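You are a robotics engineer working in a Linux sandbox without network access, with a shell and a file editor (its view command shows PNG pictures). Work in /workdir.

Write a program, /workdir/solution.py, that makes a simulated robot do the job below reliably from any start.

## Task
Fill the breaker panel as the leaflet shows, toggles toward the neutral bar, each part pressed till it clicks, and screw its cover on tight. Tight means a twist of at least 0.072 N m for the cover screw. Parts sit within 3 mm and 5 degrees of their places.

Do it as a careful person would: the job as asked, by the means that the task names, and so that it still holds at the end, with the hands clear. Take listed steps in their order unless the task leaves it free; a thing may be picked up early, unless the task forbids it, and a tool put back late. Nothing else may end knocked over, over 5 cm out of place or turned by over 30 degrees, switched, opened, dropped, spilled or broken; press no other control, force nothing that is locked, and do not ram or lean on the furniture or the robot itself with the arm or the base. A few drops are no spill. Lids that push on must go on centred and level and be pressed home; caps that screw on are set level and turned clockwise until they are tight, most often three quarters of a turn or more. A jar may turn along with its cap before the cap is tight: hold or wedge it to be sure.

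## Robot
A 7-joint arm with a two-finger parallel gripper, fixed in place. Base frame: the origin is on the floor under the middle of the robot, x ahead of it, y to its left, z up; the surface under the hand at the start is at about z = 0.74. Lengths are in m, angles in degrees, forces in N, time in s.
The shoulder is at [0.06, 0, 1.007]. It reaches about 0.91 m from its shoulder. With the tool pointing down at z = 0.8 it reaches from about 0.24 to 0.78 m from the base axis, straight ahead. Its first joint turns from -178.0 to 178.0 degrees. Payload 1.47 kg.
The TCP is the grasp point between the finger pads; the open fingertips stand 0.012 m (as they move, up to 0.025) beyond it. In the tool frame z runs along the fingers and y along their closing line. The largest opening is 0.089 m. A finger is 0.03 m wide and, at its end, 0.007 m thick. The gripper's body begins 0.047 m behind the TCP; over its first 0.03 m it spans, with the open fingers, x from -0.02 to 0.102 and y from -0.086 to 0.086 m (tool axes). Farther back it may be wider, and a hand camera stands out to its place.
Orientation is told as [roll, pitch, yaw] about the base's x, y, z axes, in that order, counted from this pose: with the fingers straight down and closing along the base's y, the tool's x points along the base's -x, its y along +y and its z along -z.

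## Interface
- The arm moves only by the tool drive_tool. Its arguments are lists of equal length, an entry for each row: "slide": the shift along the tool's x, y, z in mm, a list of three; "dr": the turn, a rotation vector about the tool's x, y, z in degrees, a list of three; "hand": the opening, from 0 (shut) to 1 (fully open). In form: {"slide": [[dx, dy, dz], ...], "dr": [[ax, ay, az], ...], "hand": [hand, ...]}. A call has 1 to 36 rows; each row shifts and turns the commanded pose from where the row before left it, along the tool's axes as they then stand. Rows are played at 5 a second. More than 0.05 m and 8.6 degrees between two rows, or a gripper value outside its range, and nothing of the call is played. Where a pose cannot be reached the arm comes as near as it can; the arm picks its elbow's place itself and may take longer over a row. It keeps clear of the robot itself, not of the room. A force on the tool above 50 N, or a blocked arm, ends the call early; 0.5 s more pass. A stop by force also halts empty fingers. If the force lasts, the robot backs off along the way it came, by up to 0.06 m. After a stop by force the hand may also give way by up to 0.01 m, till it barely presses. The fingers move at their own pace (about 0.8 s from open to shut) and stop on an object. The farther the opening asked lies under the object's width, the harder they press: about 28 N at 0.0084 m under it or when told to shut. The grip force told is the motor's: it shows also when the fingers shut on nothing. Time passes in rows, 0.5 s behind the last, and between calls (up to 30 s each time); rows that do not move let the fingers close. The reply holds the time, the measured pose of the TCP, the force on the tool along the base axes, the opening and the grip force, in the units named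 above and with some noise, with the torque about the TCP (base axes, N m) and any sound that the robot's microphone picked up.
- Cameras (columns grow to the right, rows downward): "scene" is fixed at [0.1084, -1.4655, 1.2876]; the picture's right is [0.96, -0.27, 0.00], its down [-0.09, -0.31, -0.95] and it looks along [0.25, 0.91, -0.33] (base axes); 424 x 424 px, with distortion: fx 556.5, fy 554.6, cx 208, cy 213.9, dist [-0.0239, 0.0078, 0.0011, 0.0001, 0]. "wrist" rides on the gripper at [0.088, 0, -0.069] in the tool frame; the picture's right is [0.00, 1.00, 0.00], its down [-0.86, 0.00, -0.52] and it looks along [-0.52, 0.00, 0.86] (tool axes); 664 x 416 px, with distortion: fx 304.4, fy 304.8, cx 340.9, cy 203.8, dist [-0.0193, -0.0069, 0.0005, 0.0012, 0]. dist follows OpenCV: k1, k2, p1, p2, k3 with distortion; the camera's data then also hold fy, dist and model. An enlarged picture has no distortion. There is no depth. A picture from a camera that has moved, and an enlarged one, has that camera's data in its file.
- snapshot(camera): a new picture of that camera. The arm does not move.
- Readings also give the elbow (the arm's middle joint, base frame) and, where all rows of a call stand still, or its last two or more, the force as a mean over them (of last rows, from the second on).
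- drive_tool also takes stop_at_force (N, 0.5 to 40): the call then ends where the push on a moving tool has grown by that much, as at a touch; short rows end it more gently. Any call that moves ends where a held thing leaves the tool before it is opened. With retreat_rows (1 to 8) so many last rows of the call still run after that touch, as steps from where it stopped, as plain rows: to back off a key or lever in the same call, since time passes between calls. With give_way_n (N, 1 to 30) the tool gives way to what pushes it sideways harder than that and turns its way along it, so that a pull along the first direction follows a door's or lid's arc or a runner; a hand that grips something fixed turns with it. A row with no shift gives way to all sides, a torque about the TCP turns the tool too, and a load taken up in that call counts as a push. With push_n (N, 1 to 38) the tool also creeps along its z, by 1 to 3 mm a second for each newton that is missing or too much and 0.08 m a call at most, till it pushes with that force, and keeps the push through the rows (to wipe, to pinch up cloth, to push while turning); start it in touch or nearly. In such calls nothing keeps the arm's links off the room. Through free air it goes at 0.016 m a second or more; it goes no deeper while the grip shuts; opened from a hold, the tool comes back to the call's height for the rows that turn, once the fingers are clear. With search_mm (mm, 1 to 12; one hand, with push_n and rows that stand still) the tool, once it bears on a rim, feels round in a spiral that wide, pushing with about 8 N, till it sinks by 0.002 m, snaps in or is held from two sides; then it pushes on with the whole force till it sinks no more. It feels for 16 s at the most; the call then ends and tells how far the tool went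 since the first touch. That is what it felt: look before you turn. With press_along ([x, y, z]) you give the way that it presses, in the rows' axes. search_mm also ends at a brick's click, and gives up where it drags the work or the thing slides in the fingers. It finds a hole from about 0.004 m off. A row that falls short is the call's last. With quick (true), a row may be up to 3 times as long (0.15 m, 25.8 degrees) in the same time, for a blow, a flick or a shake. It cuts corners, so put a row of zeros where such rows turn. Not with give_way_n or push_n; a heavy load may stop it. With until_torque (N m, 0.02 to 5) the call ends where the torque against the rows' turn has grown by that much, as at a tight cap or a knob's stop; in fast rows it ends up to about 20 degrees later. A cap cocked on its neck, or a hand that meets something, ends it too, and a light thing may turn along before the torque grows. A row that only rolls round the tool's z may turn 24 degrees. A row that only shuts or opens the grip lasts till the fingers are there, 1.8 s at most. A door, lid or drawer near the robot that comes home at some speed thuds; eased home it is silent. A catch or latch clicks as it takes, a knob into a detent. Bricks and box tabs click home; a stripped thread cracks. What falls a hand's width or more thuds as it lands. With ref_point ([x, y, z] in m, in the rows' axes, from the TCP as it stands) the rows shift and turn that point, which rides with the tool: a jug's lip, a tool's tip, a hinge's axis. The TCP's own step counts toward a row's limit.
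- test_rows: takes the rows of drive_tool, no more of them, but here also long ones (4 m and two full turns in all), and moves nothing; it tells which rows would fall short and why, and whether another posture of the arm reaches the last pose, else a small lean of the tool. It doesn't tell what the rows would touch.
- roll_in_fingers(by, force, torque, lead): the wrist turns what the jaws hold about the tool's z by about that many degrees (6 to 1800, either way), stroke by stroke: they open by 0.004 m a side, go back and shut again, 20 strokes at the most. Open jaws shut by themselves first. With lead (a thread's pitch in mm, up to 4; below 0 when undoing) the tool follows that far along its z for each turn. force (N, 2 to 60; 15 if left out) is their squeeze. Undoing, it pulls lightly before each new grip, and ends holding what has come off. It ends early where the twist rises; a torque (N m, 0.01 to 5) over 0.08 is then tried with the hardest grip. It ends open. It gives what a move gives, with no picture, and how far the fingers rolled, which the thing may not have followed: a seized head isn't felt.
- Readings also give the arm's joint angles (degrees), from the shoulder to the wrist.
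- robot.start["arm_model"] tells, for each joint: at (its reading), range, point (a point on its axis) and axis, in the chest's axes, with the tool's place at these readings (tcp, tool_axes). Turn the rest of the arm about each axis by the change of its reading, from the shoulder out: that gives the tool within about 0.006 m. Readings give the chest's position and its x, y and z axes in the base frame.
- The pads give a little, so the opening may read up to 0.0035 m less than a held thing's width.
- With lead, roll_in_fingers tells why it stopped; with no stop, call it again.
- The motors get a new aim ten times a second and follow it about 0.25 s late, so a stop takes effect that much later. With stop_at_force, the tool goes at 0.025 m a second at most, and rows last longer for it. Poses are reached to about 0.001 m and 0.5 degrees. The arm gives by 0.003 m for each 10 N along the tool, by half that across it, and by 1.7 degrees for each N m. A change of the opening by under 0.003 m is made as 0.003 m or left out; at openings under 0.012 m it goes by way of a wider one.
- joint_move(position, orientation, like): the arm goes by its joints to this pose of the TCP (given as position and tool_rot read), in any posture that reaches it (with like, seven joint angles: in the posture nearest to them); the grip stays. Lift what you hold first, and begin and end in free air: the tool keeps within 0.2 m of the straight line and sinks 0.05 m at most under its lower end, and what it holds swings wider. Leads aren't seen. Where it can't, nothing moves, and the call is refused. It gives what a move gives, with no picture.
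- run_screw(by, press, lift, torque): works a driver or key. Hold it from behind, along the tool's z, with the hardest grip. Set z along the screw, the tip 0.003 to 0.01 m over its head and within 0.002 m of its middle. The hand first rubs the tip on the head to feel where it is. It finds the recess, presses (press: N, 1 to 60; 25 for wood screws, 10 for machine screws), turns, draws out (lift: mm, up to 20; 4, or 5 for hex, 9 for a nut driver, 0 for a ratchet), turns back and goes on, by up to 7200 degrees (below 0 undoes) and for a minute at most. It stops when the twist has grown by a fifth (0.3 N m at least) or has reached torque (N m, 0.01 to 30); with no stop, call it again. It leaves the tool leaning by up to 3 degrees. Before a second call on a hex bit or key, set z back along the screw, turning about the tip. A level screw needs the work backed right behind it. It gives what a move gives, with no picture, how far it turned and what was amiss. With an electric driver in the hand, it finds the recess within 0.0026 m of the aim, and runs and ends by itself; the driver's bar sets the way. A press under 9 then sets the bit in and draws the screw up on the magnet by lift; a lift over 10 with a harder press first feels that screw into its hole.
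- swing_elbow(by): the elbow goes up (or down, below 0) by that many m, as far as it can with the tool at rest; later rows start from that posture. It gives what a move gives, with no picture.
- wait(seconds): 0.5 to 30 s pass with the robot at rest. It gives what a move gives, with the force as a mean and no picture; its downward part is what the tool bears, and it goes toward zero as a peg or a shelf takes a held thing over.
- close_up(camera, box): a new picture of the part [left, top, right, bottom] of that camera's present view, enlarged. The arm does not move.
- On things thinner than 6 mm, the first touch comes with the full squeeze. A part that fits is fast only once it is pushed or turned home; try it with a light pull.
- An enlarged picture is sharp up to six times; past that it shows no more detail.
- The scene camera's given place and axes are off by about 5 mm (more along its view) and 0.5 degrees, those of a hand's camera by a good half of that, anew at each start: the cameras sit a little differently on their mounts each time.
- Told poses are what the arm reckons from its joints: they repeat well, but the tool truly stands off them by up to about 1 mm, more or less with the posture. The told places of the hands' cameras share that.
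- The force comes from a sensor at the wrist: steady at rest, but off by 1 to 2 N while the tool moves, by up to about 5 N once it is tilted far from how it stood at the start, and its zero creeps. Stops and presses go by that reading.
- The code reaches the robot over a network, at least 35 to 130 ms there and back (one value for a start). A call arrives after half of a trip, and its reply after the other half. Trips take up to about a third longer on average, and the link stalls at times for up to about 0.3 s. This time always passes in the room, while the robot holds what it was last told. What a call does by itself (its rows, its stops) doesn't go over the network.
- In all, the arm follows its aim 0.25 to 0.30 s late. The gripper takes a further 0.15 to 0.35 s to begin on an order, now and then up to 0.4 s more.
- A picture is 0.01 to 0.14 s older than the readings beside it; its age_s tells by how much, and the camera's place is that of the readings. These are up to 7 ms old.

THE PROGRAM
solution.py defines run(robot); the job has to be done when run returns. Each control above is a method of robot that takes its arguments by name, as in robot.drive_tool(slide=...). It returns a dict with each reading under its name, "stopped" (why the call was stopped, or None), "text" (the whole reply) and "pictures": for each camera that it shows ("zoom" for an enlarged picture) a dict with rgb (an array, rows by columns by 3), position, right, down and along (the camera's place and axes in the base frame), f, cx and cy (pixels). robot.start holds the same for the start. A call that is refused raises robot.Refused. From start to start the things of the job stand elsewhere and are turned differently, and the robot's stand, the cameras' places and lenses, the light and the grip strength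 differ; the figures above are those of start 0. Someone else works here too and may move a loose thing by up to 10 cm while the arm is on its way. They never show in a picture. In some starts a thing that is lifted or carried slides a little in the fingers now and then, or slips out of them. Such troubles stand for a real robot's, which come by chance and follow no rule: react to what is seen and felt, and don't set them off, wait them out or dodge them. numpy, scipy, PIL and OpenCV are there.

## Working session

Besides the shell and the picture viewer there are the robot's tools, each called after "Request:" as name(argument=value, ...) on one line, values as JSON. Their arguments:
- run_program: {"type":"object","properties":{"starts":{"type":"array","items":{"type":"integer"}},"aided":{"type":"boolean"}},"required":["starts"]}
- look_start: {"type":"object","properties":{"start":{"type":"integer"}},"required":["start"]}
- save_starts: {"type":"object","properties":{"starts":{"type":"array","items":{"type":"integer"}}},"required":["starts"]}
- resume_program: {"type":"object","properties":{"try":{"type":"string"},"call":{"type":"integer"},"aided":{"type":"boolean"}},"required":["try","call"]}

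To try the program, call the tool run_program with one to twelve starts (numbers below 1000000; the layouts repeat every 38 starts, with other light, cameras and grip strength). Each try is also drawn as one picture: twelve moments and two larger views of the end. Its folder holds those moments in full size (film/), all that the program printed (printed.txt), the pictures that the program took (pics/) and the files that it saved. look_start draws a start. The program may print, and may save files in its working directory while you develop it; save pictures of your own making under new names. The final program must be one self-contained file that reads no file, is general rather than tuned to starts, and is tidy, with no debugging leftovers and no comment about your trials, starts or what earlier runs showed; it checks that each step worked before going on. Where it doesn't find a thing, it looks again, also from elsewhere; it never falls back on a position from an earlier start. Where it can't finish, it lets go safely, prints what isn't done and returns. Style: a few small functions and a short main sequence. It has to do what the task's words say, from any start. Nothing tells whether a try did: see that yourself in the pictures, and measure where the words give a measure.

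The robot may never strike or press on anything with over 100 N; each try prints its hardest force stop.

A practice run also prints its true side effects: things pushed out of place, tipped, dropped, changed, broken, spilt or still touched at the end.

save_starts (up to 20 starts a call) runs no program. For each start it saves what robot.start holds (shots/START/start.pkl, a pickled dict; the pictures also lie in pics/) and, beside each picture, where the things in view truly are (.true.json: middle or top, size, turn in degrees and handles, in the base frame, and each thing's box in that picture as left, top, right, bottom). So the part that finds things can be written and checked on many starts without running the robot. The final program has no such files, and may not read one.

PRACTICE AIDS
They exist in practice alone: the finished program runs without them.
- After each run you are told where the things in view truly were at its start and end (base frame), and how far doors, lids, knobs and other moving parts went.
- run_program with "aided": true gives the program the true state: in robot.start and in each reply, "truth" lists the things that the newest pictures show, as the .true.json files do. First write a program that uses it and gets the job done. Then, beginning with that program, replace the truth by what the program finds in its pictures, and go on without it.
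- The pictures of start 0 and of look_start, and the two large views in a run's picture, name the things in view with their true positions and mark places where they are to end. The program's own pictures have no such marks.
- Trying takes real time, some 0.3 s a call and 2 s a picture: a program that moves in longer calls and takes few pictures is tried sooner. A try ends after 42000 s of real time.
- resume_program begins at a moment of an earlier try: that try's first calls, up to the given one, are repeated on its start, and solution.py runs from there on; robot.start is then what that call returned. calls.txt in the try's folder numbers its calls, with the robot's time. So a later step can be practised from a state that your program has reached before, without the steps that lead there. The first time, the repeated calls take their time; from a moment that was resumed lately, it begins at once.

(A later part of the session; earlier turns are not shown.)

```bash
cd /workdir; cat src/e_bench.py
```

```text
# ---------------------------------------------------------------- looking

STAND = Thing("stand", Shape([cuboid((-200, 150), 130, (0, 750)), cuboid((-30, 150), 90, (750, 1060))]), np.eye(4))


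class Bench:
    """The arm, its camera, and all that is known to be on the table."""

    def __init__(self, robot):
        self.robot, self.arm, self.fix, self.rng = robot, Arm(robot), np.eye(4), np.random.default_rng(0)
        self.lens = robot.start["pictures"]["wrist"]
        self.mounts = [inv(self.arm.pose) @ told_pose(self.lens)]
        self.panel, self.before, self.table, self.fixed, self.loose = None, None, None, [STAND], []
        self.wanted, self.surveys, self.taken_at, self.wary = ["cover", *LEAFLET_ORDER, "bar"], 0, None, False

    @property
    def mount(self):
        """The camera's told pose in the tool frame."""
        return np.mean(self.mounts, axis=0)

    def obstacles(self, but=None):
        return [thing for thing in self.fixed + self.loose if thing is not but]

    @contextlib.contextmanager
    def without(self, thing):
        loose, self.loose = self.loose, [other for other in self.loose if other is not thing]
        try:
            yield
        finally:
            self.loose = loose

    def hover(self, pose, away):
        """Goes to the place away from a pose, in a posture from which the arm gets to the pose."""
        kinematics = self.arm.kinematics
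        joints = kinematics.posture(pose)
        joints = None if joints is None else kinematics.follow(away(pose), joints)
        if joints is None:
            raise Trouble("the place is out of reach")
        self.arm.travel(joints, self.obstacles())

    def picture(self, target=None, half=None):
        """A picture of all that lies within half of the target, or of the whole view."""
        size = np.array(self.lens["rgb"].shape[1::-1])
        low, high = np.zeros(2), size
        if target is not None:
            seen = at(inv(self.arm.pose @ self.mount @ self.fix), target)
            middle = self.lens["f"] * seen[:2] / seen[2] + [self.lens["cx"], self.lens["cy"]]
            span = size * np.clip(self.lens["f"] * half / seen[2] / size[1], 0.08, 0.5)
            low = np.clip(middle - span, 0, size - 2 * span)
            high = low + 2 * span
        picture = self.robot.close_up(camera="wrist", box=np.r_[low, high].round().astype(int).tolist())["pictures"]["zoom"]
        self.mounts.append(inv(self.arm.pose) @ told_pose(picture))
        return View(picture, self.fix, hand_at(told_pose(picture) @ inv(self.mount), self.arm.width))

    def viewpoints(self, target, distance, bearing, lean):
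        """Tool poses that see the target in the free part of the picture, the best first.

        The camera sits on the side of the hand that bearing gives and looks down, leaning by lean toward the hand.
        """
        outward = turn(z=heading(target - self.arm.kinematics.points[0]))
        sight = self.mount @ turn(x=13) @ shift(z=distance)
        options = itertools.product((0, 12, -12, 24, 36, 48), (0, 20, -20, 45, -45, 90, -90, 180))
        for tilt, spin in sorted(options, key=lambda option: 2 * abs(option[0]) + abs(option[1])):
            axes = outward @ turn(y=-tilt) @ inv(outward) @ turn(z=bearing + spin) @ turn(y=lean)
            yield shift(*target) @ axes @ frame([0, 0, 0], [-1, 0, 0], -UP) @ inv(sight)

    def look(self, target, half, distance, bearing=None, lean=0, aside=(0, 0, 0)):
        """Takes the camera over the target, or that far aside of it, for a picture of it."""
        bearing = heading(self.arm.pose[:3, 0]) if bearing is None else bearing
        for pose in (pose for more in (1, 1.2, 1.5) for pose in self.viewpoints(target + aside, more * distance, bearing, lean)):
            joints = self.arm.kinematics.posture(pose)
            if joints is not None and joints[1] > -0.75 and self.arm.room(joints, self.obstacles()) > 25:
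                self.arm.travel(joints, self.obstacles())
                return self.picture(target, half)
        raise Trouble("no place to look from")

    def look_twice(self, target, half, distance, lean=20):
        """Two pictures of the target from different sides."""
        outward = heading(target - self.arm.kinematics.points[0])
        side = np.copysign(50, np.cross(turn(z=outward)[:3, 0], self.arm.pose[:3, 0])[2])
        return [self.look(target, half, distance, outward + angle, lean) for angle in (side, -side)]

    def look_round(self, target, half, distance):
        """Three pictures of the target from all round."""
        outward = heading(target - self.arm.kinematics.points[0])
        return [self.look(target, half, distance, outward + angle, lean) for angle, lean in ((75, 22), (0, -15), (-75, 22))]


def panel_views(bench):
    """Pictures of the panel from all round, always from the same places."""
    pose = bench.panel.pose
    bench.arm.grip(89)
    return [bench.look(at(pose, [0, 0, 20]), 125, distance, heading(pose[:3, 0]) + side, lean, aside * pose[:3, 1])
            for side, distance, lean, aside in ((90, 230, 28, 0), (0, 250, 0, 110), (0, 250, 0, -110),
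                                                (0, 250, -22, 0), (-90, 330, -12, 0), (-90, 230, 28, 0))]


def find_panel(bench):
    """Finds the panel, and learns the camera's true place from several views of it."""
    pose = panel_in(bench.picture())
    for bearing in (0, -45, 45):
        if pose is None:
            pose = panel_in(bench.look(at(turn(z=bearing), [520, 0, TABLE]), 400, 480, bearing))
    if pose is not None:
        pose = panel_in(bench.look(pose[:3, 3], 200, 400, heading(pose[:3, 0])))
    if pose is None:
        raise Trouble("the panel is not in sight")
    panel = bench.panel = Thing("panel", PANEL, pose)
    behind = Thing("leaflet", Shape([cuboid((200, 500), 330, (0, 280))]), pose)
    bench.fixed = [STAND, panel, behind]
    bench.before = panel_views(bench)
    if calibrate(panel, bench.before) > 0.8:
        raise Trouble("the views of the panel do not agree")
    view = bench.look(at(pose, [200, 20, 30]), 190, 400, heading(pose[:3, 0]), -20)
    bench.fixed[2] = leaflet_in(view, panel) or behind


def inspect(bench, old):
    """Looks closely at a loose thing; gives it as it lies now, or None."""
    others, reach = bench.obstacles(old), old.shape.radius + 60
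    if old.shape is SCREW:
        views = (bench.look_round if old.stray or bench.wary else bench.look_twice)(old.middle, 45, 170)
        return screw_near(views, old, bench.panel, [other for other in others if other.kind not in ("screw", "clutter")])
    view = bench.look(old.middle, reach, 110 + 1.3 * reach)
    thing = spot([view], old.kind, others, bench.table, near=old.middle)
    if thing and old.shape is BAR:
        thing = rolled_by_studs(view, thing, others)
    if thing and not bench.wary and edge_quality([view], thing, others) > 0.6:
        return thing
    views = bench.look_round(old.middle, reach, 110 + 1.3 * reach)
    quality = fit(thing, views, ON_TABLE, others, (2, 1)) if thing else 0
    stray = quality < 0.75 and fallen(views, [None] * 3, old.kind, others, old.middle, reach / 2)
    if stray and edge_quality(views, stray, others) > quality + 0.1:
        return stray
    return thing if quality > 0.5 else None


def find_strays(bench, views, kinds):
    """Looks for missing parts in and on the panel, and wherever the views show something like them."""
    close, middle = panel_views(bench), at(bench.panel.pose, PANEL.middle)
    if "cover" not in bench.wanted:
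        bench.loose += screws_on(close, bench.before, bench.panel, LID, bench.fixed)
    for kind in kinds:
        thing = fallen(close, bench.before, kind, bench.obstacles(), middle, 100 + KINDS[kind].shape.radius)
        rough = not thing and spot(views, kind, bench.obstacles(), bench.table, least=0.7)
        bench.loose += filter(None, [inspect(bench, rough) if rough else thing])


def survey(bench):
    """Looks over the whole table, each time from other places, and notes what lies where."""
    pose, (far, aside) = bench.panel.pose, ((140, 0), (170, 50), (110, -50))[bench.surveys % 3]
    bench.surveys += 1
    bench.arm.grip(0)
    views = [bench.look(at(pose, [x, y + aside, 10]), 150, 420, heading(pose[:3, 0]))
             for x, y in ((-120, 350), (far, 350), (far, -30), (-120, -30), (-120, -410), (far, -410))]
    bench.table, bench.loose, missing = bench.table or table_in(views, bench.panel), [], []
    for kind in bench.wanted:
        thing = spot(views, kind, bench.obstacles(), bench.table)
        (bench.loose if thing else missing).append(thing or kind)
    if missing or not bench.wanted:
        find_strays(bench, views, missing)
    bench.loose += clutter_in(views, bench.panel, bench.obstacles(), bench.table)
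    bench.loose += screws_in(views, bench.panel, bench.obstacles(), bench.table)
```

```bash
cd /workdir; cat src/c_vision.py
```

```text
# ---------------------------------------------------------------- pictures

def ramp(values, none, full):
    return np.clip((values - none) / (full - none), 0, 1)


def blurred(image, spread):
    return cv2.GaussianBlur(image, (0, 0), spread)


def without_lines(image, length):
    """What stands out over the rows and columns of an image that run on for that length."""
    opened = [cv2.morphologyEx(image, cv2.MORPH_OPEN, np.ones(size, np.uint8)) for size in ((1, length), (length, 1))]
    return image - np.maximum(*opened)


def told_pose(picture):
    return frame(np.multiply(picture["position"], 1000), picture["down"], picture["along"])


class View:
    """A picture of the wrist camera; fix corrects the camera's told place."""

    def __init__(self, picture, fix, hand):
        self.told, self.fix, self.hand = told_pose(picture), fix, hand
        self.f, self.centre = picture["f"], np.array([picture["cx"], picture["cy"]])
        self.rgb = np.ascontiguousarray(picture["rgb"], np.float32)
        self.smooth = blurred(self.rgb, 0.9)
        self.light = blurred((self.rgb / 255) ** 2, 0.9)
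        self.size = np.array(self.rgb.shape[1::-1])

    @property
    def pose(self):
        return self.told @ self.fix

    @property
    def eye(self):
        return self.pose[:3, 3]

    def pixels(self, points):
        p = at(inv(self.pose), points)
        return p[..., :2] / np.maximum(p[..., 2:], 1) * self.f + self.centre

    def ground(self, pixels, z):
        """Where the rays through the pixels meet the level z."""
        flat = (np.asarray(pixels, float) - self.centre) / self.f
        rays = np.concatenate([flat, np.ones_like(flat[..., :1])], -1) @ self.pose[:3, :3].T
        return self.eye + rays * (z - self.eye[2]) / np.minimum(rays[..., 2:], -1e-3)

    def scale(self, points):
        """Pixels to a millimetre there."""
        return self.f / at(inv(self.pose), points)[..., 2]

    def cover(self, things, margin=0, above=0):
        """Mask of the pixels that the things take up, without their parts that end under a level."""
        mask = np.zeros(self.rgb.shape[:2], np.uint8)
        for thing in things:
            for solid in thing.shape.solids:
                points = at(thing.pose, solid.points)
                points = points[at(inv(self.pose), points)[:, 2] > 12]
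                if len(points) and points[:, 2].max() > above:
                    hull = cv2.convexHull(self.pixels(points).round().astype(np.int32))
                    cv2.fillConvexPoly(mask, hull, 1)
                    if margin:
                        width = 2 * margin * self.scale(points.mean(0))
                        cv2.polylines(mask, [hull], True, 1, int(np.clip(width, 1, 200)))
        return mask > 0

    def free(self):
        """Mask of the pixels that the fingers leave free."""
        return ~self.cover([self.hand], 1.5)

    def tones(self):
        """For each colour a picture of how surely a pixel has it, judged against the table's wood."""
        red, green, blue = np.log(self.smooth + 12).transpose(2, 0, 1)
        wood = (np.abs(red - green - 0.2) < 0.12) & (np.abs(green - blue - 0.35) < 0.16)
        wood_red, wood_yellow = (np.median(c[wood]) if wood.mean() > 0.1 else usual
                                 for c, usual in ((red - green, 0.18), (green - blue, 0.3)))
        redder, yellower = red - green - wood_red, green - blue - wood_yellow
        light = green - np.percentile(green[self.free], 85)
        tones = {"red": ramp(redder, 0.15, 0.3) * ramp(yellower - 0.4 * redder, -0.05, -0.15),
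                 "blue": ramp(yellower, -0.45, -0.6),
                 "green": ramp(redder, -0.35, -0.5) * ramp(yellower, -0.3, -0.15)}
        plain = np.clip(1 - sum(tones.values()), 0, 1)
        grey = ramp(yellower, -0.1, -0.17) * plain
        tones["dark"] = np.maximum(grey * ramp(light, -0.4, -0.6), plain * ramp(light, -1.1, -1.4))
        tones["white"] = grey * ramp(light, -0.7, -0.45)
        tones["wood"] = np.clip(1 - sum(tones.values()), 0, 1)
        return {name: tone * self.free for name, tone in tones.items()}

    def sample(self, image, pixels):
        grid = np.asarray(pixels, np.float32)
        flat = grid.reshape(len(grid), -1, 2)
        values = cv2.remap(np.asarray(image, np.float32), flat, None, cv2.INTER_LINEAR)
        return values.reshape(grid.shape[:-1] + np.shape(image)[2:])

    def sees(self, points, things=()):
        if not len(points):
            return np.zeros(0, bool)
        seen = self.sample(self.free, self.pixels(points)) > 0.99
        for thing in things:
            back = inv(thing.pose)
            seen &= thing.shape.screen(at(back, points).reshape(-1, 3), at(back, self.eye)).reshape(seen.shape) == 0
        return seen


def edge_pieces(view, thing, others):
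    """The visible pieces of a thing's outline, in its own frame."""
    lines = thing.shape.outline(at(inv(thing.pose), view.eye))
    middles, halves, _ = pieces(lines, 7)
    seen = view.sees(at(thing.pose, middles), [thing, *others])
    return middles[seen], halves[seen]


def edges_near(view, middles, halves, span):
    """The edge within span of each piece: its pixel, the direction across it, and its strength up to 1."""
    pixels = view.pixels(middles)
    along = view.pixels(middles + halves) - pixels
    across = along[:, ::-1] * [1, -1] / (np.linalg.norm(along, axis=1, keepdims=True) + 1e-9)
    scale = view.scale(middles.mean(0))
    stride = max(0.5, scale / 8)
    count = int(np.ceil(span * scale / stride))
    offsets = np.arange(-count - 3, count + 4) * stride
    grid = (pixels[:, None, None] + along[:, None, None] * np.linspace(-0.8, 0.8, 7)[:, None]
            + across[:, None, None] * offsets[:, None, None])
    colours = view.sample(view.light, grid).mean(2)
    step = np.linalg.norm(colours[:, 4:] - colours[:, :-4], axis=2)
    low, peak, high = step[:, :-2], step[:, 1:-1], step[:, 2:]
    contrast = (peak >= np.maximum(low, high)) * peak / (colours[:, 3:-3].mean(2) + 0.02)
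    places = offsets[3:-3] + stride * np.clip((high - low) / (4 * peak - 2 * low - 2 * high + 1e-9), -0.5, 0.5)
    best = np.arange(len(pixels)), (np.sqrt(contrast) * np.exp(-0.5 * (places / offsets[-2]) ** 2)).argmax(1)
    return pixels + across * places[best][:, None], across, ramp(contrast[best], 0, 0.45)


def edge_quality(views, thing, others=(), span=0.8):
    """The share of a thing's visible outline that the pictures bear out."""
    shares = []
    for view in views:
        middles, halves = edge_pieces(view, thing, others)
        if len(middles) >= 6:
            shares += list(edges_near(view, at(thing.pose, middles), halves @ thing.pose[:3, :3].T, span)[2])
    return np.mean(shares) if shares else 0.0


def fit(thing, views, slack, others=(), spans=(4, 2, 1), axes=np.eye(4)):
    """Moves a thing till its outline lies on the pictures' edges, and tells how well it does.

    slack tells how far it may shift along and turn about the axes.
    """
    slack, first = np.array(slack, float), thing.moved(np.eye(4))
    loose, x = np.nonzero(slack)[0], np.zeros(6)

    def apply(values):
        x[loose] = values
        thing.pose = first.nudged(x, axes).pose

    def misfit(values):
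        apply(values)
        parts = [((view.pixels(at(thing.pose, middles)) - found) * across).sum(1) * weight
                 for view, middles, found, across, weight in matches]
        return np.concatenate(parts + [values / slack[loose]])

    for span in spans:
        matches = []
        for view in views:
            middles, halves = edge_pieces(view, thing, others)
            if len(middles) >= 6:
                found, across, strength = edges_near(view, at(thing.pose, middles), halves @ thing.pose[:3, :3].T, span)
                matches.append((view, middles, found, across, strength / view.scale(thing.middle) / (0.3 * span)))
        apply(least_squares(misfit, x[loose], loss="cauchy", x_scale=slack[loose], max_nfev=15).x)
    return edge_quality(views, thing, others)


def refit(thing, views, slack, others=(), axes=np.eye(4)):
    """Like fit, from several first guesses; the farther it moves the thing, the better that has to fit."""
    best, most = thing, -1.0
    for steps in itertools.product(*[(0, -1, 1) if extent > 2 else (0,) for extent in slack]):
        guess = thing.nudged(np.multiply(steps, slack), axes)
        fit(guess, views, slack, others, (2, 1, 0.6), axes)
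        score = edge_quality(views, guess, others, 0.5) - 0.006 * np.hypot(*gap(guess.pose, thing.pose))
        if score > most:
            best, most = guess, score
    thing.pose = best.pose
    return edge_quality(views, thing, others)


ON_TABLE = (10, 10, 0, 0, 0, 10)


def likeness_at(view, thing, maps, zoom, reach):
    """Slides a drawing of the thing over the maps; gives the best likeness and the shift in pixels."""
    eye = at(inv(thing.pose), view.eye)
    pad = int(np.clip(1.5 * thing.shape.radius * view.scale(thing.middle) * zoom, 8, 80)) + 4
    corner = (view.pixels(thing.middle) * zoom).round().astype(int) - pad
    drawing = np.zeros((2 * pad + 1, 2 * pad + 1, 2), np.float32)
    for solid in sorted(thing.shape.solids, key=lambda s: -np.linalg.norm(s.corners.mean(0) - eye)):
        outline = (view.pixels(at(thing.pose, solid.corners)) * zoom - corner) * 16
        cv2.fillConvexPoly(drawing, cv2.convexHull(outline.astype(np.int32)), (not solid.dark, solid.dark), shift=4)
    halo = cv2.dilate(drawing.max(2), np.ones((7, 7)))[..., None]
    side = 2 * (pad + reach) + 1
    window = cv2.warpAffine(maps, np.c_[np.eye(2), reach - corner], (side, side))
    scores = (cv2.matchTemplate(window, drawing, cv2.TM_CCORR)
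              - cv2.matchTemplate(np.maximum(window, 0), halo - drawing, cv2.TM_CCORR) * 0.6)
    _, best, _, where = cv2.minMaxLoc(scores / (drawing.sum() + 1))
    return best, (np.array(where) - reach) / zoom


def match(view, guess, mask, reach, headings):
    """Turns a guess by each of the headings and slides it; gives the thing that fits best, and its likeness."""
    zoom = min(1.0, 28 / guess.shape.radius / view.scale(guess.middle))
    maps = (1.4 * np.dstack([view.tones[KINDS[guess.kind].colour], view.tones["dark"]]) - 0.4) * mask[..., None]
    maps = cv2.warpAffine(blurred(maps, 0.4 / zoom), np.eye(2, 3) * zoom,
                          (view.size * zoom).astype(int))
    guesses = [guess.turned(angle) for angle in headings]
    for keep, step in ((4, 4), (2, 2), (1, 0)):
        found = []
        for thing in guesses:
            likeness, offset = likeness_at(view, thing, maps, zoom, int(reach * view.scale(guess.middle) * zoom) + 2)
            middle = view.ground(view.pixels(thing.middle) + offset, thing.middle[2])
            found.append((thing.moved(shift(*middle - thing.middle)), likeness))
        found, reach = sorted(found, key=lambda pair: -pair[1])[:keep], reach / 3
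        guesses = [thing.turned(side * step) for thing, _ in found for side in (-1, 0, 1)]
    return found[0]


def blobs(view, mask, least):
    """Patches of the mask of at least so many square millimetres: their areas and places on the table."""
    _, _, stats, middles = cv2.connectedComponentsWithStats(mask.astype(np.uint8))
    for area, middle in zip(stats[1:, cv2.CC_STAT_AREA], middles[1:]):
        place = view.ground(middle, TABLE + 12)
        if area >= least * view.scale(place) ** 2:
            yield area / view.scale(place) ** 2, place - 12 * UP


def spot(views, kind, others, table, near=None, least=1.6):
    """The best thing of a kind that the views show on the table among the others, or None."""
    shape, colour, rests = KINDS[kind]
    masks = [view.free & view.cover([table]) & ~view.cover(others, 2) for view in views]
    seeds = [(area, place, view, mask) for view, mask in zip(views, masks)
             for area, place in blobs(view, (view.tones[colour] > 0.5) & mask, shape.radius ** 2 / 10)]
    seeds.sort(key=lambda seed: -seed[0] if near is None else np.linalg.norm(seed[1] - near) - seed[0] / 30)
    best, most = None, least
    for _, place, view, mask in seeds[:6]:
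        for rest in rests:
            thing, likeness = match(view, resting(kind, rest, place), mask, 0.7 * shape.radius, range(0, 360, 12))
            if likeness > 0.2:
                quality = fit(thing, views, ON_TABLE, others, spans=(5, 3, 1.5))
                if likeness + 2 * quality > most:
                    best, most = thing, likeness + 2 * quality
        if most > 2.2:
            break
    return best


def ripple(view, bar):
    """How plainly the view shows the row of studs where the bar has it."""
    ys = np.arange(-48, 48, 0.5)
    points = at(bar.pose, [[[x, y, z] for y in ys] for x in (-2, 0, 2) for z in (9, 10.5)])
    greys = view.sample(np.log(view.smooth + 30), view.pixels(points))
    waves = [np.abs(np.exp(2j * np.pi * ys / pitch) @ greys) / len(ys) for pitch in (12, 6)]
    return np.linalg.norm(waves, axis=(0, 2)).mean()


def rolled_by_studs(view, bar, others):
    """Of the ways that a bar can lie along its line, the one that the view bears out."""
    line = frame([0, 0, 0], bar.pose[:3, 1], UP)
    options = [resting("bar", line @ rest, [*bar.middle[:2], TABLE]) for rest in KINDS["bar"].rests]
    for option in options:
        fit(option, [view], (4, 4, 0, 0, 0, 2), others)
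    return options[np.argmax([ripple(view, option) for option in options[:3]] + [0.06])]


def leaflet_in(view, panel):
    """The leaflet that stands behind the panel."""
    guess = Thing("leaflet", LEAFLET, panel.pose @ shift(180, 20))
    leaflet, _ = match(view, guess, view.free & ~view.cover([panel]), 90, range(-12, 13, 4))
    return leaflet if fit(leaflet, [view], ON_TABLE, [panel], spans=(12, 6, 3, 1.5)) > 0.6 else None


def table_in(views, panel):
    """The part of the table top that was seen, as the room over it."""
    chart = Chart(panel.pose, (-450, 400), (-750, 750), 4.0)
    wood = chart.draw(views, lambda view: view.tones["wood"])[0] > 0.5
    corners = chart.points[ndimage.binary_opening(wood, np.ones((16, 16)))]
    corners = corners[ConvexHull(corners[:, :2]).vertices]
    return Thing("table", Shape([Solid(np.vstack([corners, corners + 30 * UP]))]), np.eye(4))


def inset(table, points):
    """How far each point lies inside the table's edge."""
    sides = table.shape.planes[np.abs(table.shape.planes[:, 2]) < 0.5]
    return -(points @ sides[:, :3].T + sides[:, 3]).max(1)


def clutter_in(views, panel, known, table):
    """Whatever else lies on the table, as rows of blocks that are about as high as they are wide."""
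    def busy(view):
        grey = np.log(view.smooth[..., 1] + 40)
        return (np.abs(grey - blurred(grey, 2)) > 0.028) & ~view.cover(known, 8)

    chart = Chart(shift(z=8) @ panel.pose, (-450, 400), (-750, 750), 1.5)
    mask = chart.draw(views, busy)[0] > 0.5
    mask[mask] = inset(table, chart.points[mask]) > 10
    patches, count = ndimage.label(ndimage.binary_closing(mask, np.ones((7, 7))))
    for number in range(1, count + 1):
        points = chart.points[patches == number]
        along = np.linalg.svd(points - points.mean(0), full_matrices=False)[2][0]
        pose = frame([*points.mean(0)[:2], TABLE], along, UP)
        x, y, _ = at(inv(pose), points).T
        if np.ptp(y) > 40 and np.ptp(x) > 14:
            slices = [np.abs(y - middle) < 11 for middle in np.arange(y.min() + 10, y.max() + 10, 20)]
            yield Thing("clutter", Shape([cuboid((x[s].min() - 1, x[s].max() + 1), (y[s].min() - 1, y[s].max() + 1),
                                                 (0, np.clip(np.ptp(x[s]), 18, 32))) for s in slices]), pose)


def specks(chart, views, others, margin, above=0):
    """How much each cell of a chart stands out from the lines and areas around it."""
    total, count = np.zeros(chart.points.shape[:2]), np.zeros(chart.points.shape[:2])
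    lines = [np.ones(size, np.uint8) for size in ((1, int(10 / chart.cell) * 2 + 1), (int(10 / chart.cell) * 2 + 1, 1))]
    for view in views:
        pixels = view.pixels(chart.points)
        image = view.sample(np.log(view.smooth[..., 2] + 30), pixels)
        opened = np.maximum(*[cv2.morphologyEx(image, cv2.MORPH_OPEN, line) for line in lines])
        closed = np.minimum(*[cv2.morphologyEx(image, cv2.MORPH_CLOSE, line) for line in lines])
        seen = view.sample(view.free & ~view.cover(others, margin, above), pixels) > 0.99
        total, count = total + seen * (closed - opened), count + seen
    return total / np.maximum(count, 1)


def screws_in(views, panel, known, table):
    """The specks on the table that may be screws, the plainest first."""
    chart = Chart(shift(z=4) @ panel.pose, (-300, 300), (-750, 750), 1.5)
    scores = blurred(specks(chart, views, known, 8), 2)
    peaks = (scores == ndimage.maximum_filter(scores, 11)) & (scores > 0.12)
    places = chart.points[peaks][np.argsort(-scores[peaks])] - 4 * UP
    return [resting("screw", LYING, place)
            for place in places[inset(table, places) > 5][:5]]


def screws_on(views, earlier, panel, level, known):
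    """The specks over a level of the panel that may be screws: what glints, or what differs from earlier views."""
    chart, total, count = Chart(panel.pose @ shift(z=level + 4), (-118, 69), (-123, 124), 1.0), 0, 0
    for view, old in zip(views, earlier):
        image, was = (v and v.sample(np.log(v.smooth[..., 2] + 60), v.pixels(chart.points)) for v in (view, old))
        seen = view.sees(chart.points, known) & (not old or old.sees(chart.points))
        if old:
            image = np.abs(image - np.clip(image, ndimage.minimum_filter(was, 3), ndimage.maximum_filter(was, 3)))
        total += seen * np.minimum(blurred(without_lines(image, 11), 1.5), 0.25)
        count += seen
    scores = blurred(total / np.maximum(count, 3), 1.5)
    peaks = (scores == ndimage.maximum_filter(scores, 25)) & (scores > 0.08)
    places = chart.points[peaks][np.argsort(-scores[peaks])[:3]] - 4 * UP
    return [Thing("screw", SCREW, resting("screw", LYING, place).pose, stray=True) for place in places]


def roughness_in(chart, views, known):
    """How much fine detail, other than long lines, the views show at each cell of a chart."""
    total = 0
    for view in views:
        image = view.sample(np.log(view.rgb[..., 2] + 40), view.pixels(chart.points))
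        rough = blurred(np.abs(blurred(image, 0.7) - blurred(image, 3)), 1.5)
        total += np.sqrt(without_lines(rough, 61)) * view.sees(chart.points, known)
    return np.dstack([total] * 3)


def rough_screws(views, guess, panel, known):
    """Screws that look roughly like what lies or stands near a guess, each with the axes of its heading."""
    ground, white = (rectangle((-14, 14), (-9, 9), 0), (0, 0, 0)), (1, 1, 1)
    lying = [ground, (rectangle((4.5, 9), (-4.8, 4.8), 0), white), (rectangle((-9, 5), (-2.8, 2.8), 0), white)]
    standing = [ground, (ring(5, 0), white)]
    for rise in (0, 3, 7, 12, 17) if guess.stray else (0,):
        level = np.r_[guess.middle[:2], guess.lowest + rise + 4]
        chart = Chart(frame(level, panel.pose[:3, 1], UP), (-27, 27), (-27, 27), 0.33)
        roughness = roughness_in(chart, views, known)
        for rest, patches, headings in ((LYING, lying, range(0, 360, 10)), (ON_HEAD, standing, [0])):
            pose, likeness = chart.match(roughness, patches, headings)
            axes = frame([0, 0, 0], pose[:3, 1], UP)
            if likeness > 0.6 - 0.2 * guess.stray:
                yield resting("screw", axes @ rest, pose[:3, 3] - 4 * UP), axes


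def screw_near(views, guess, panel, known):
    """The screw near a guess whose outline fits best and that neither floats nor sinks in, or None."""
    best, most = None, 0.58
    for screw, axes in rough_screws(views, guess, panel, known):
        lies = screw.pose[2, 2] > -0.5
        quality = refit(screw, views, (1.5, 1.5, 2 * guess.stray, 0, 18 * guess.stray * lies, 6 * lies), known, axes)
        off = clearance(screw, known) * guess.stray
        quality -= 0.02 * abs(off) + 0.06 * max(0, guess.lowest - screw.lowest - 1)
        if quality > most:
            best, most = Thing("screw", SCREW, shift(z=max(0, -off)) @ screw.pose, guess.stray), quality
        if most > 0.83:
            break
    return best


class Chart:
    """A level grid of cells for views from above; rows run along its frame's y, columns along x."""

    def __init__(self, pose, x, y, cell):
        self.pose, self.cell = pose @ shift(x[0], y[0]), cell
        xs, ys = np.meshgrid(np.arange(0, x[1] - x[0], cell), np.arange(0, y[1] - y[0], cell))
        self.points = at(self.pose, np.dstack([xs, ys, 0 * xs]))

    def cells(self, points):
        return at(inv(self.pose), points)[..., :2] / self.cell

    def draw(self, views, image_of):
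        """Takes each cell from the view that looks most steeply onto it; also tells which were seen."""
        chart, nearest = None, np.full(self.points.shape[:2], np.inf)
        for view in views:
            pixels = view.pixels(self.points)
            values = view.sample(image_of(view), pixels)
            off = np.linalg.norm((self.points - view.eye)[..., :2], axis=2)
            take = (view.sample(view.free, pixels) > 0.99) & (off < nearest)
            chart = np.zeros_like(values) if chart is None else chart
            chart[take], nearest[take] = values[take], off[take]
        return chart, np.isfinite(nearest)

    def match(self, image, patches, headings):
        """The pose and likeness where a drawing of coloured patches, the first the largest, fits best."""
        middle, best = patches[0][0].mean(0) * [1, 1, 0], (None, -1.0)
        half = np.ceil(np.ptp(patches[0][0], axis=0)[:2] / 2 / self.cell).astype(int)
        drawing = np.zeros((2 * half[1] + 1, 2 * half[0] + 1, 3), np.float32)
        drawing[:] = patches[0][1]
        for corners, colour in patches[1:]:
            outline = ((corners - middle)[:, :2] / self.cell + half) * 16
            cv2.fillConvexPoly(drawing, outline.round().astype(np.int32), colour, shift=4)
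        side = int(np.hypot(*image.shape[:2]))
        for angle in headings:
            warp = cv2.getRotationMatrix2D((image.shape[1] / 2, image.shape[0] / 2), float(angle), 1)
            warp[:, 2] += (side - np.array(image.shape[1::-1])) / 2
            turned = cv2.warpAffine(image, warp, (side, side))
            _, likeness, _, corner = cv2.minMaxLoc(cv2.matchTemplate(turned, drawing, cv2.TM_CCOEFF_NORMED))
            if likeness > best[1]:
                x, y = cv2.invertAffineTransform(warp) @ [*(corner + half), 1] * self.cell
                best = self.pose @ shift(x, y) @ turn(z=angle) @ shift(*-middle), likeness
        return best


def panel_in(view, near=None):
    """The panel's pose by its row of copper contacts, or None."""
    if near is None:
        chart, headings = Chart(shift(z=TABLE + SOCKET), (100, 850), (-600, 700), 3.0), range(0, 180, 4)
    else:
        chart, headings = Chart(near @ shift(z=SOCKET), (-70, 70), (-135, 135), 1.0), range(-6, 7, 2)
    image, _ = chart.draw([view], lambda v: v.smooth)
    warmth = np.clip(image[..., :1] - image[..., 2:], 0, None).repeat(3, axis=2)
    patches = [(rectangle((-33, 33), (-92, 92), 0), (0, 0, 0))] + [(c, (1, 1, 1)) for c in CONTACTS]
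    pose, likeness = chart.match(warmth, patches, headings)
    if likeness < 0.55:
        return None
    strip = Chart(shift(z=RIM), (-114, -76), (-115, 115), 4).points
    return min((shift(z=-SOCKET) @ pose @ turn(z=angle) for angle in ((0, 180) if near is None else (0,))),
               key=lambda way: view.sample(view.tones["wood"], view.pixels(at(way, strip))).mean())


def calibrate(panel, views):
    """Fits the panel's pose and the camera's true place to the views; tells the misfit that is left."""
    marks = np.vstack([rectangle((-30, 30), (-85, 85), SOCKET), [[0, POST, RIM], [0, -POST, RIM]]])
    first, sightings = panel.pose, []
    for view in views:
        seen = Thing("panel", PANEL, panel_in(view, first))
        if seen.pose is not None and fit(seen, [view], (5, 5, 8, 1, 1, 2), spans=(3, 2, 1, 0.6)) > 0.85:
            sightings.append((view, view.pixels(at(seen.pose, marks))))
    if len(sightings) < 4:
        return np.inf

    def misfit(x):
        panel.pose = first @ motion([*x[:3], 0, 0, x[3]])
        views[0].fix[:] = motion(x[4:])
        parts = [(view.pixels(at(panel.pose, marks)) - pixels).ravel() / view.scale(panel.middle)
                 for view, pixels in sightings]
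        return np.concatenate(parts + [0.6 * x[2:3], 0.6 * x[4:] / [2, 2, 4, 0.3, 0.3, 0.3]])

    return np.sqrt(np.mean(misfit(least_squares(misfit, np.zeros(10)).x) ** 2))
```

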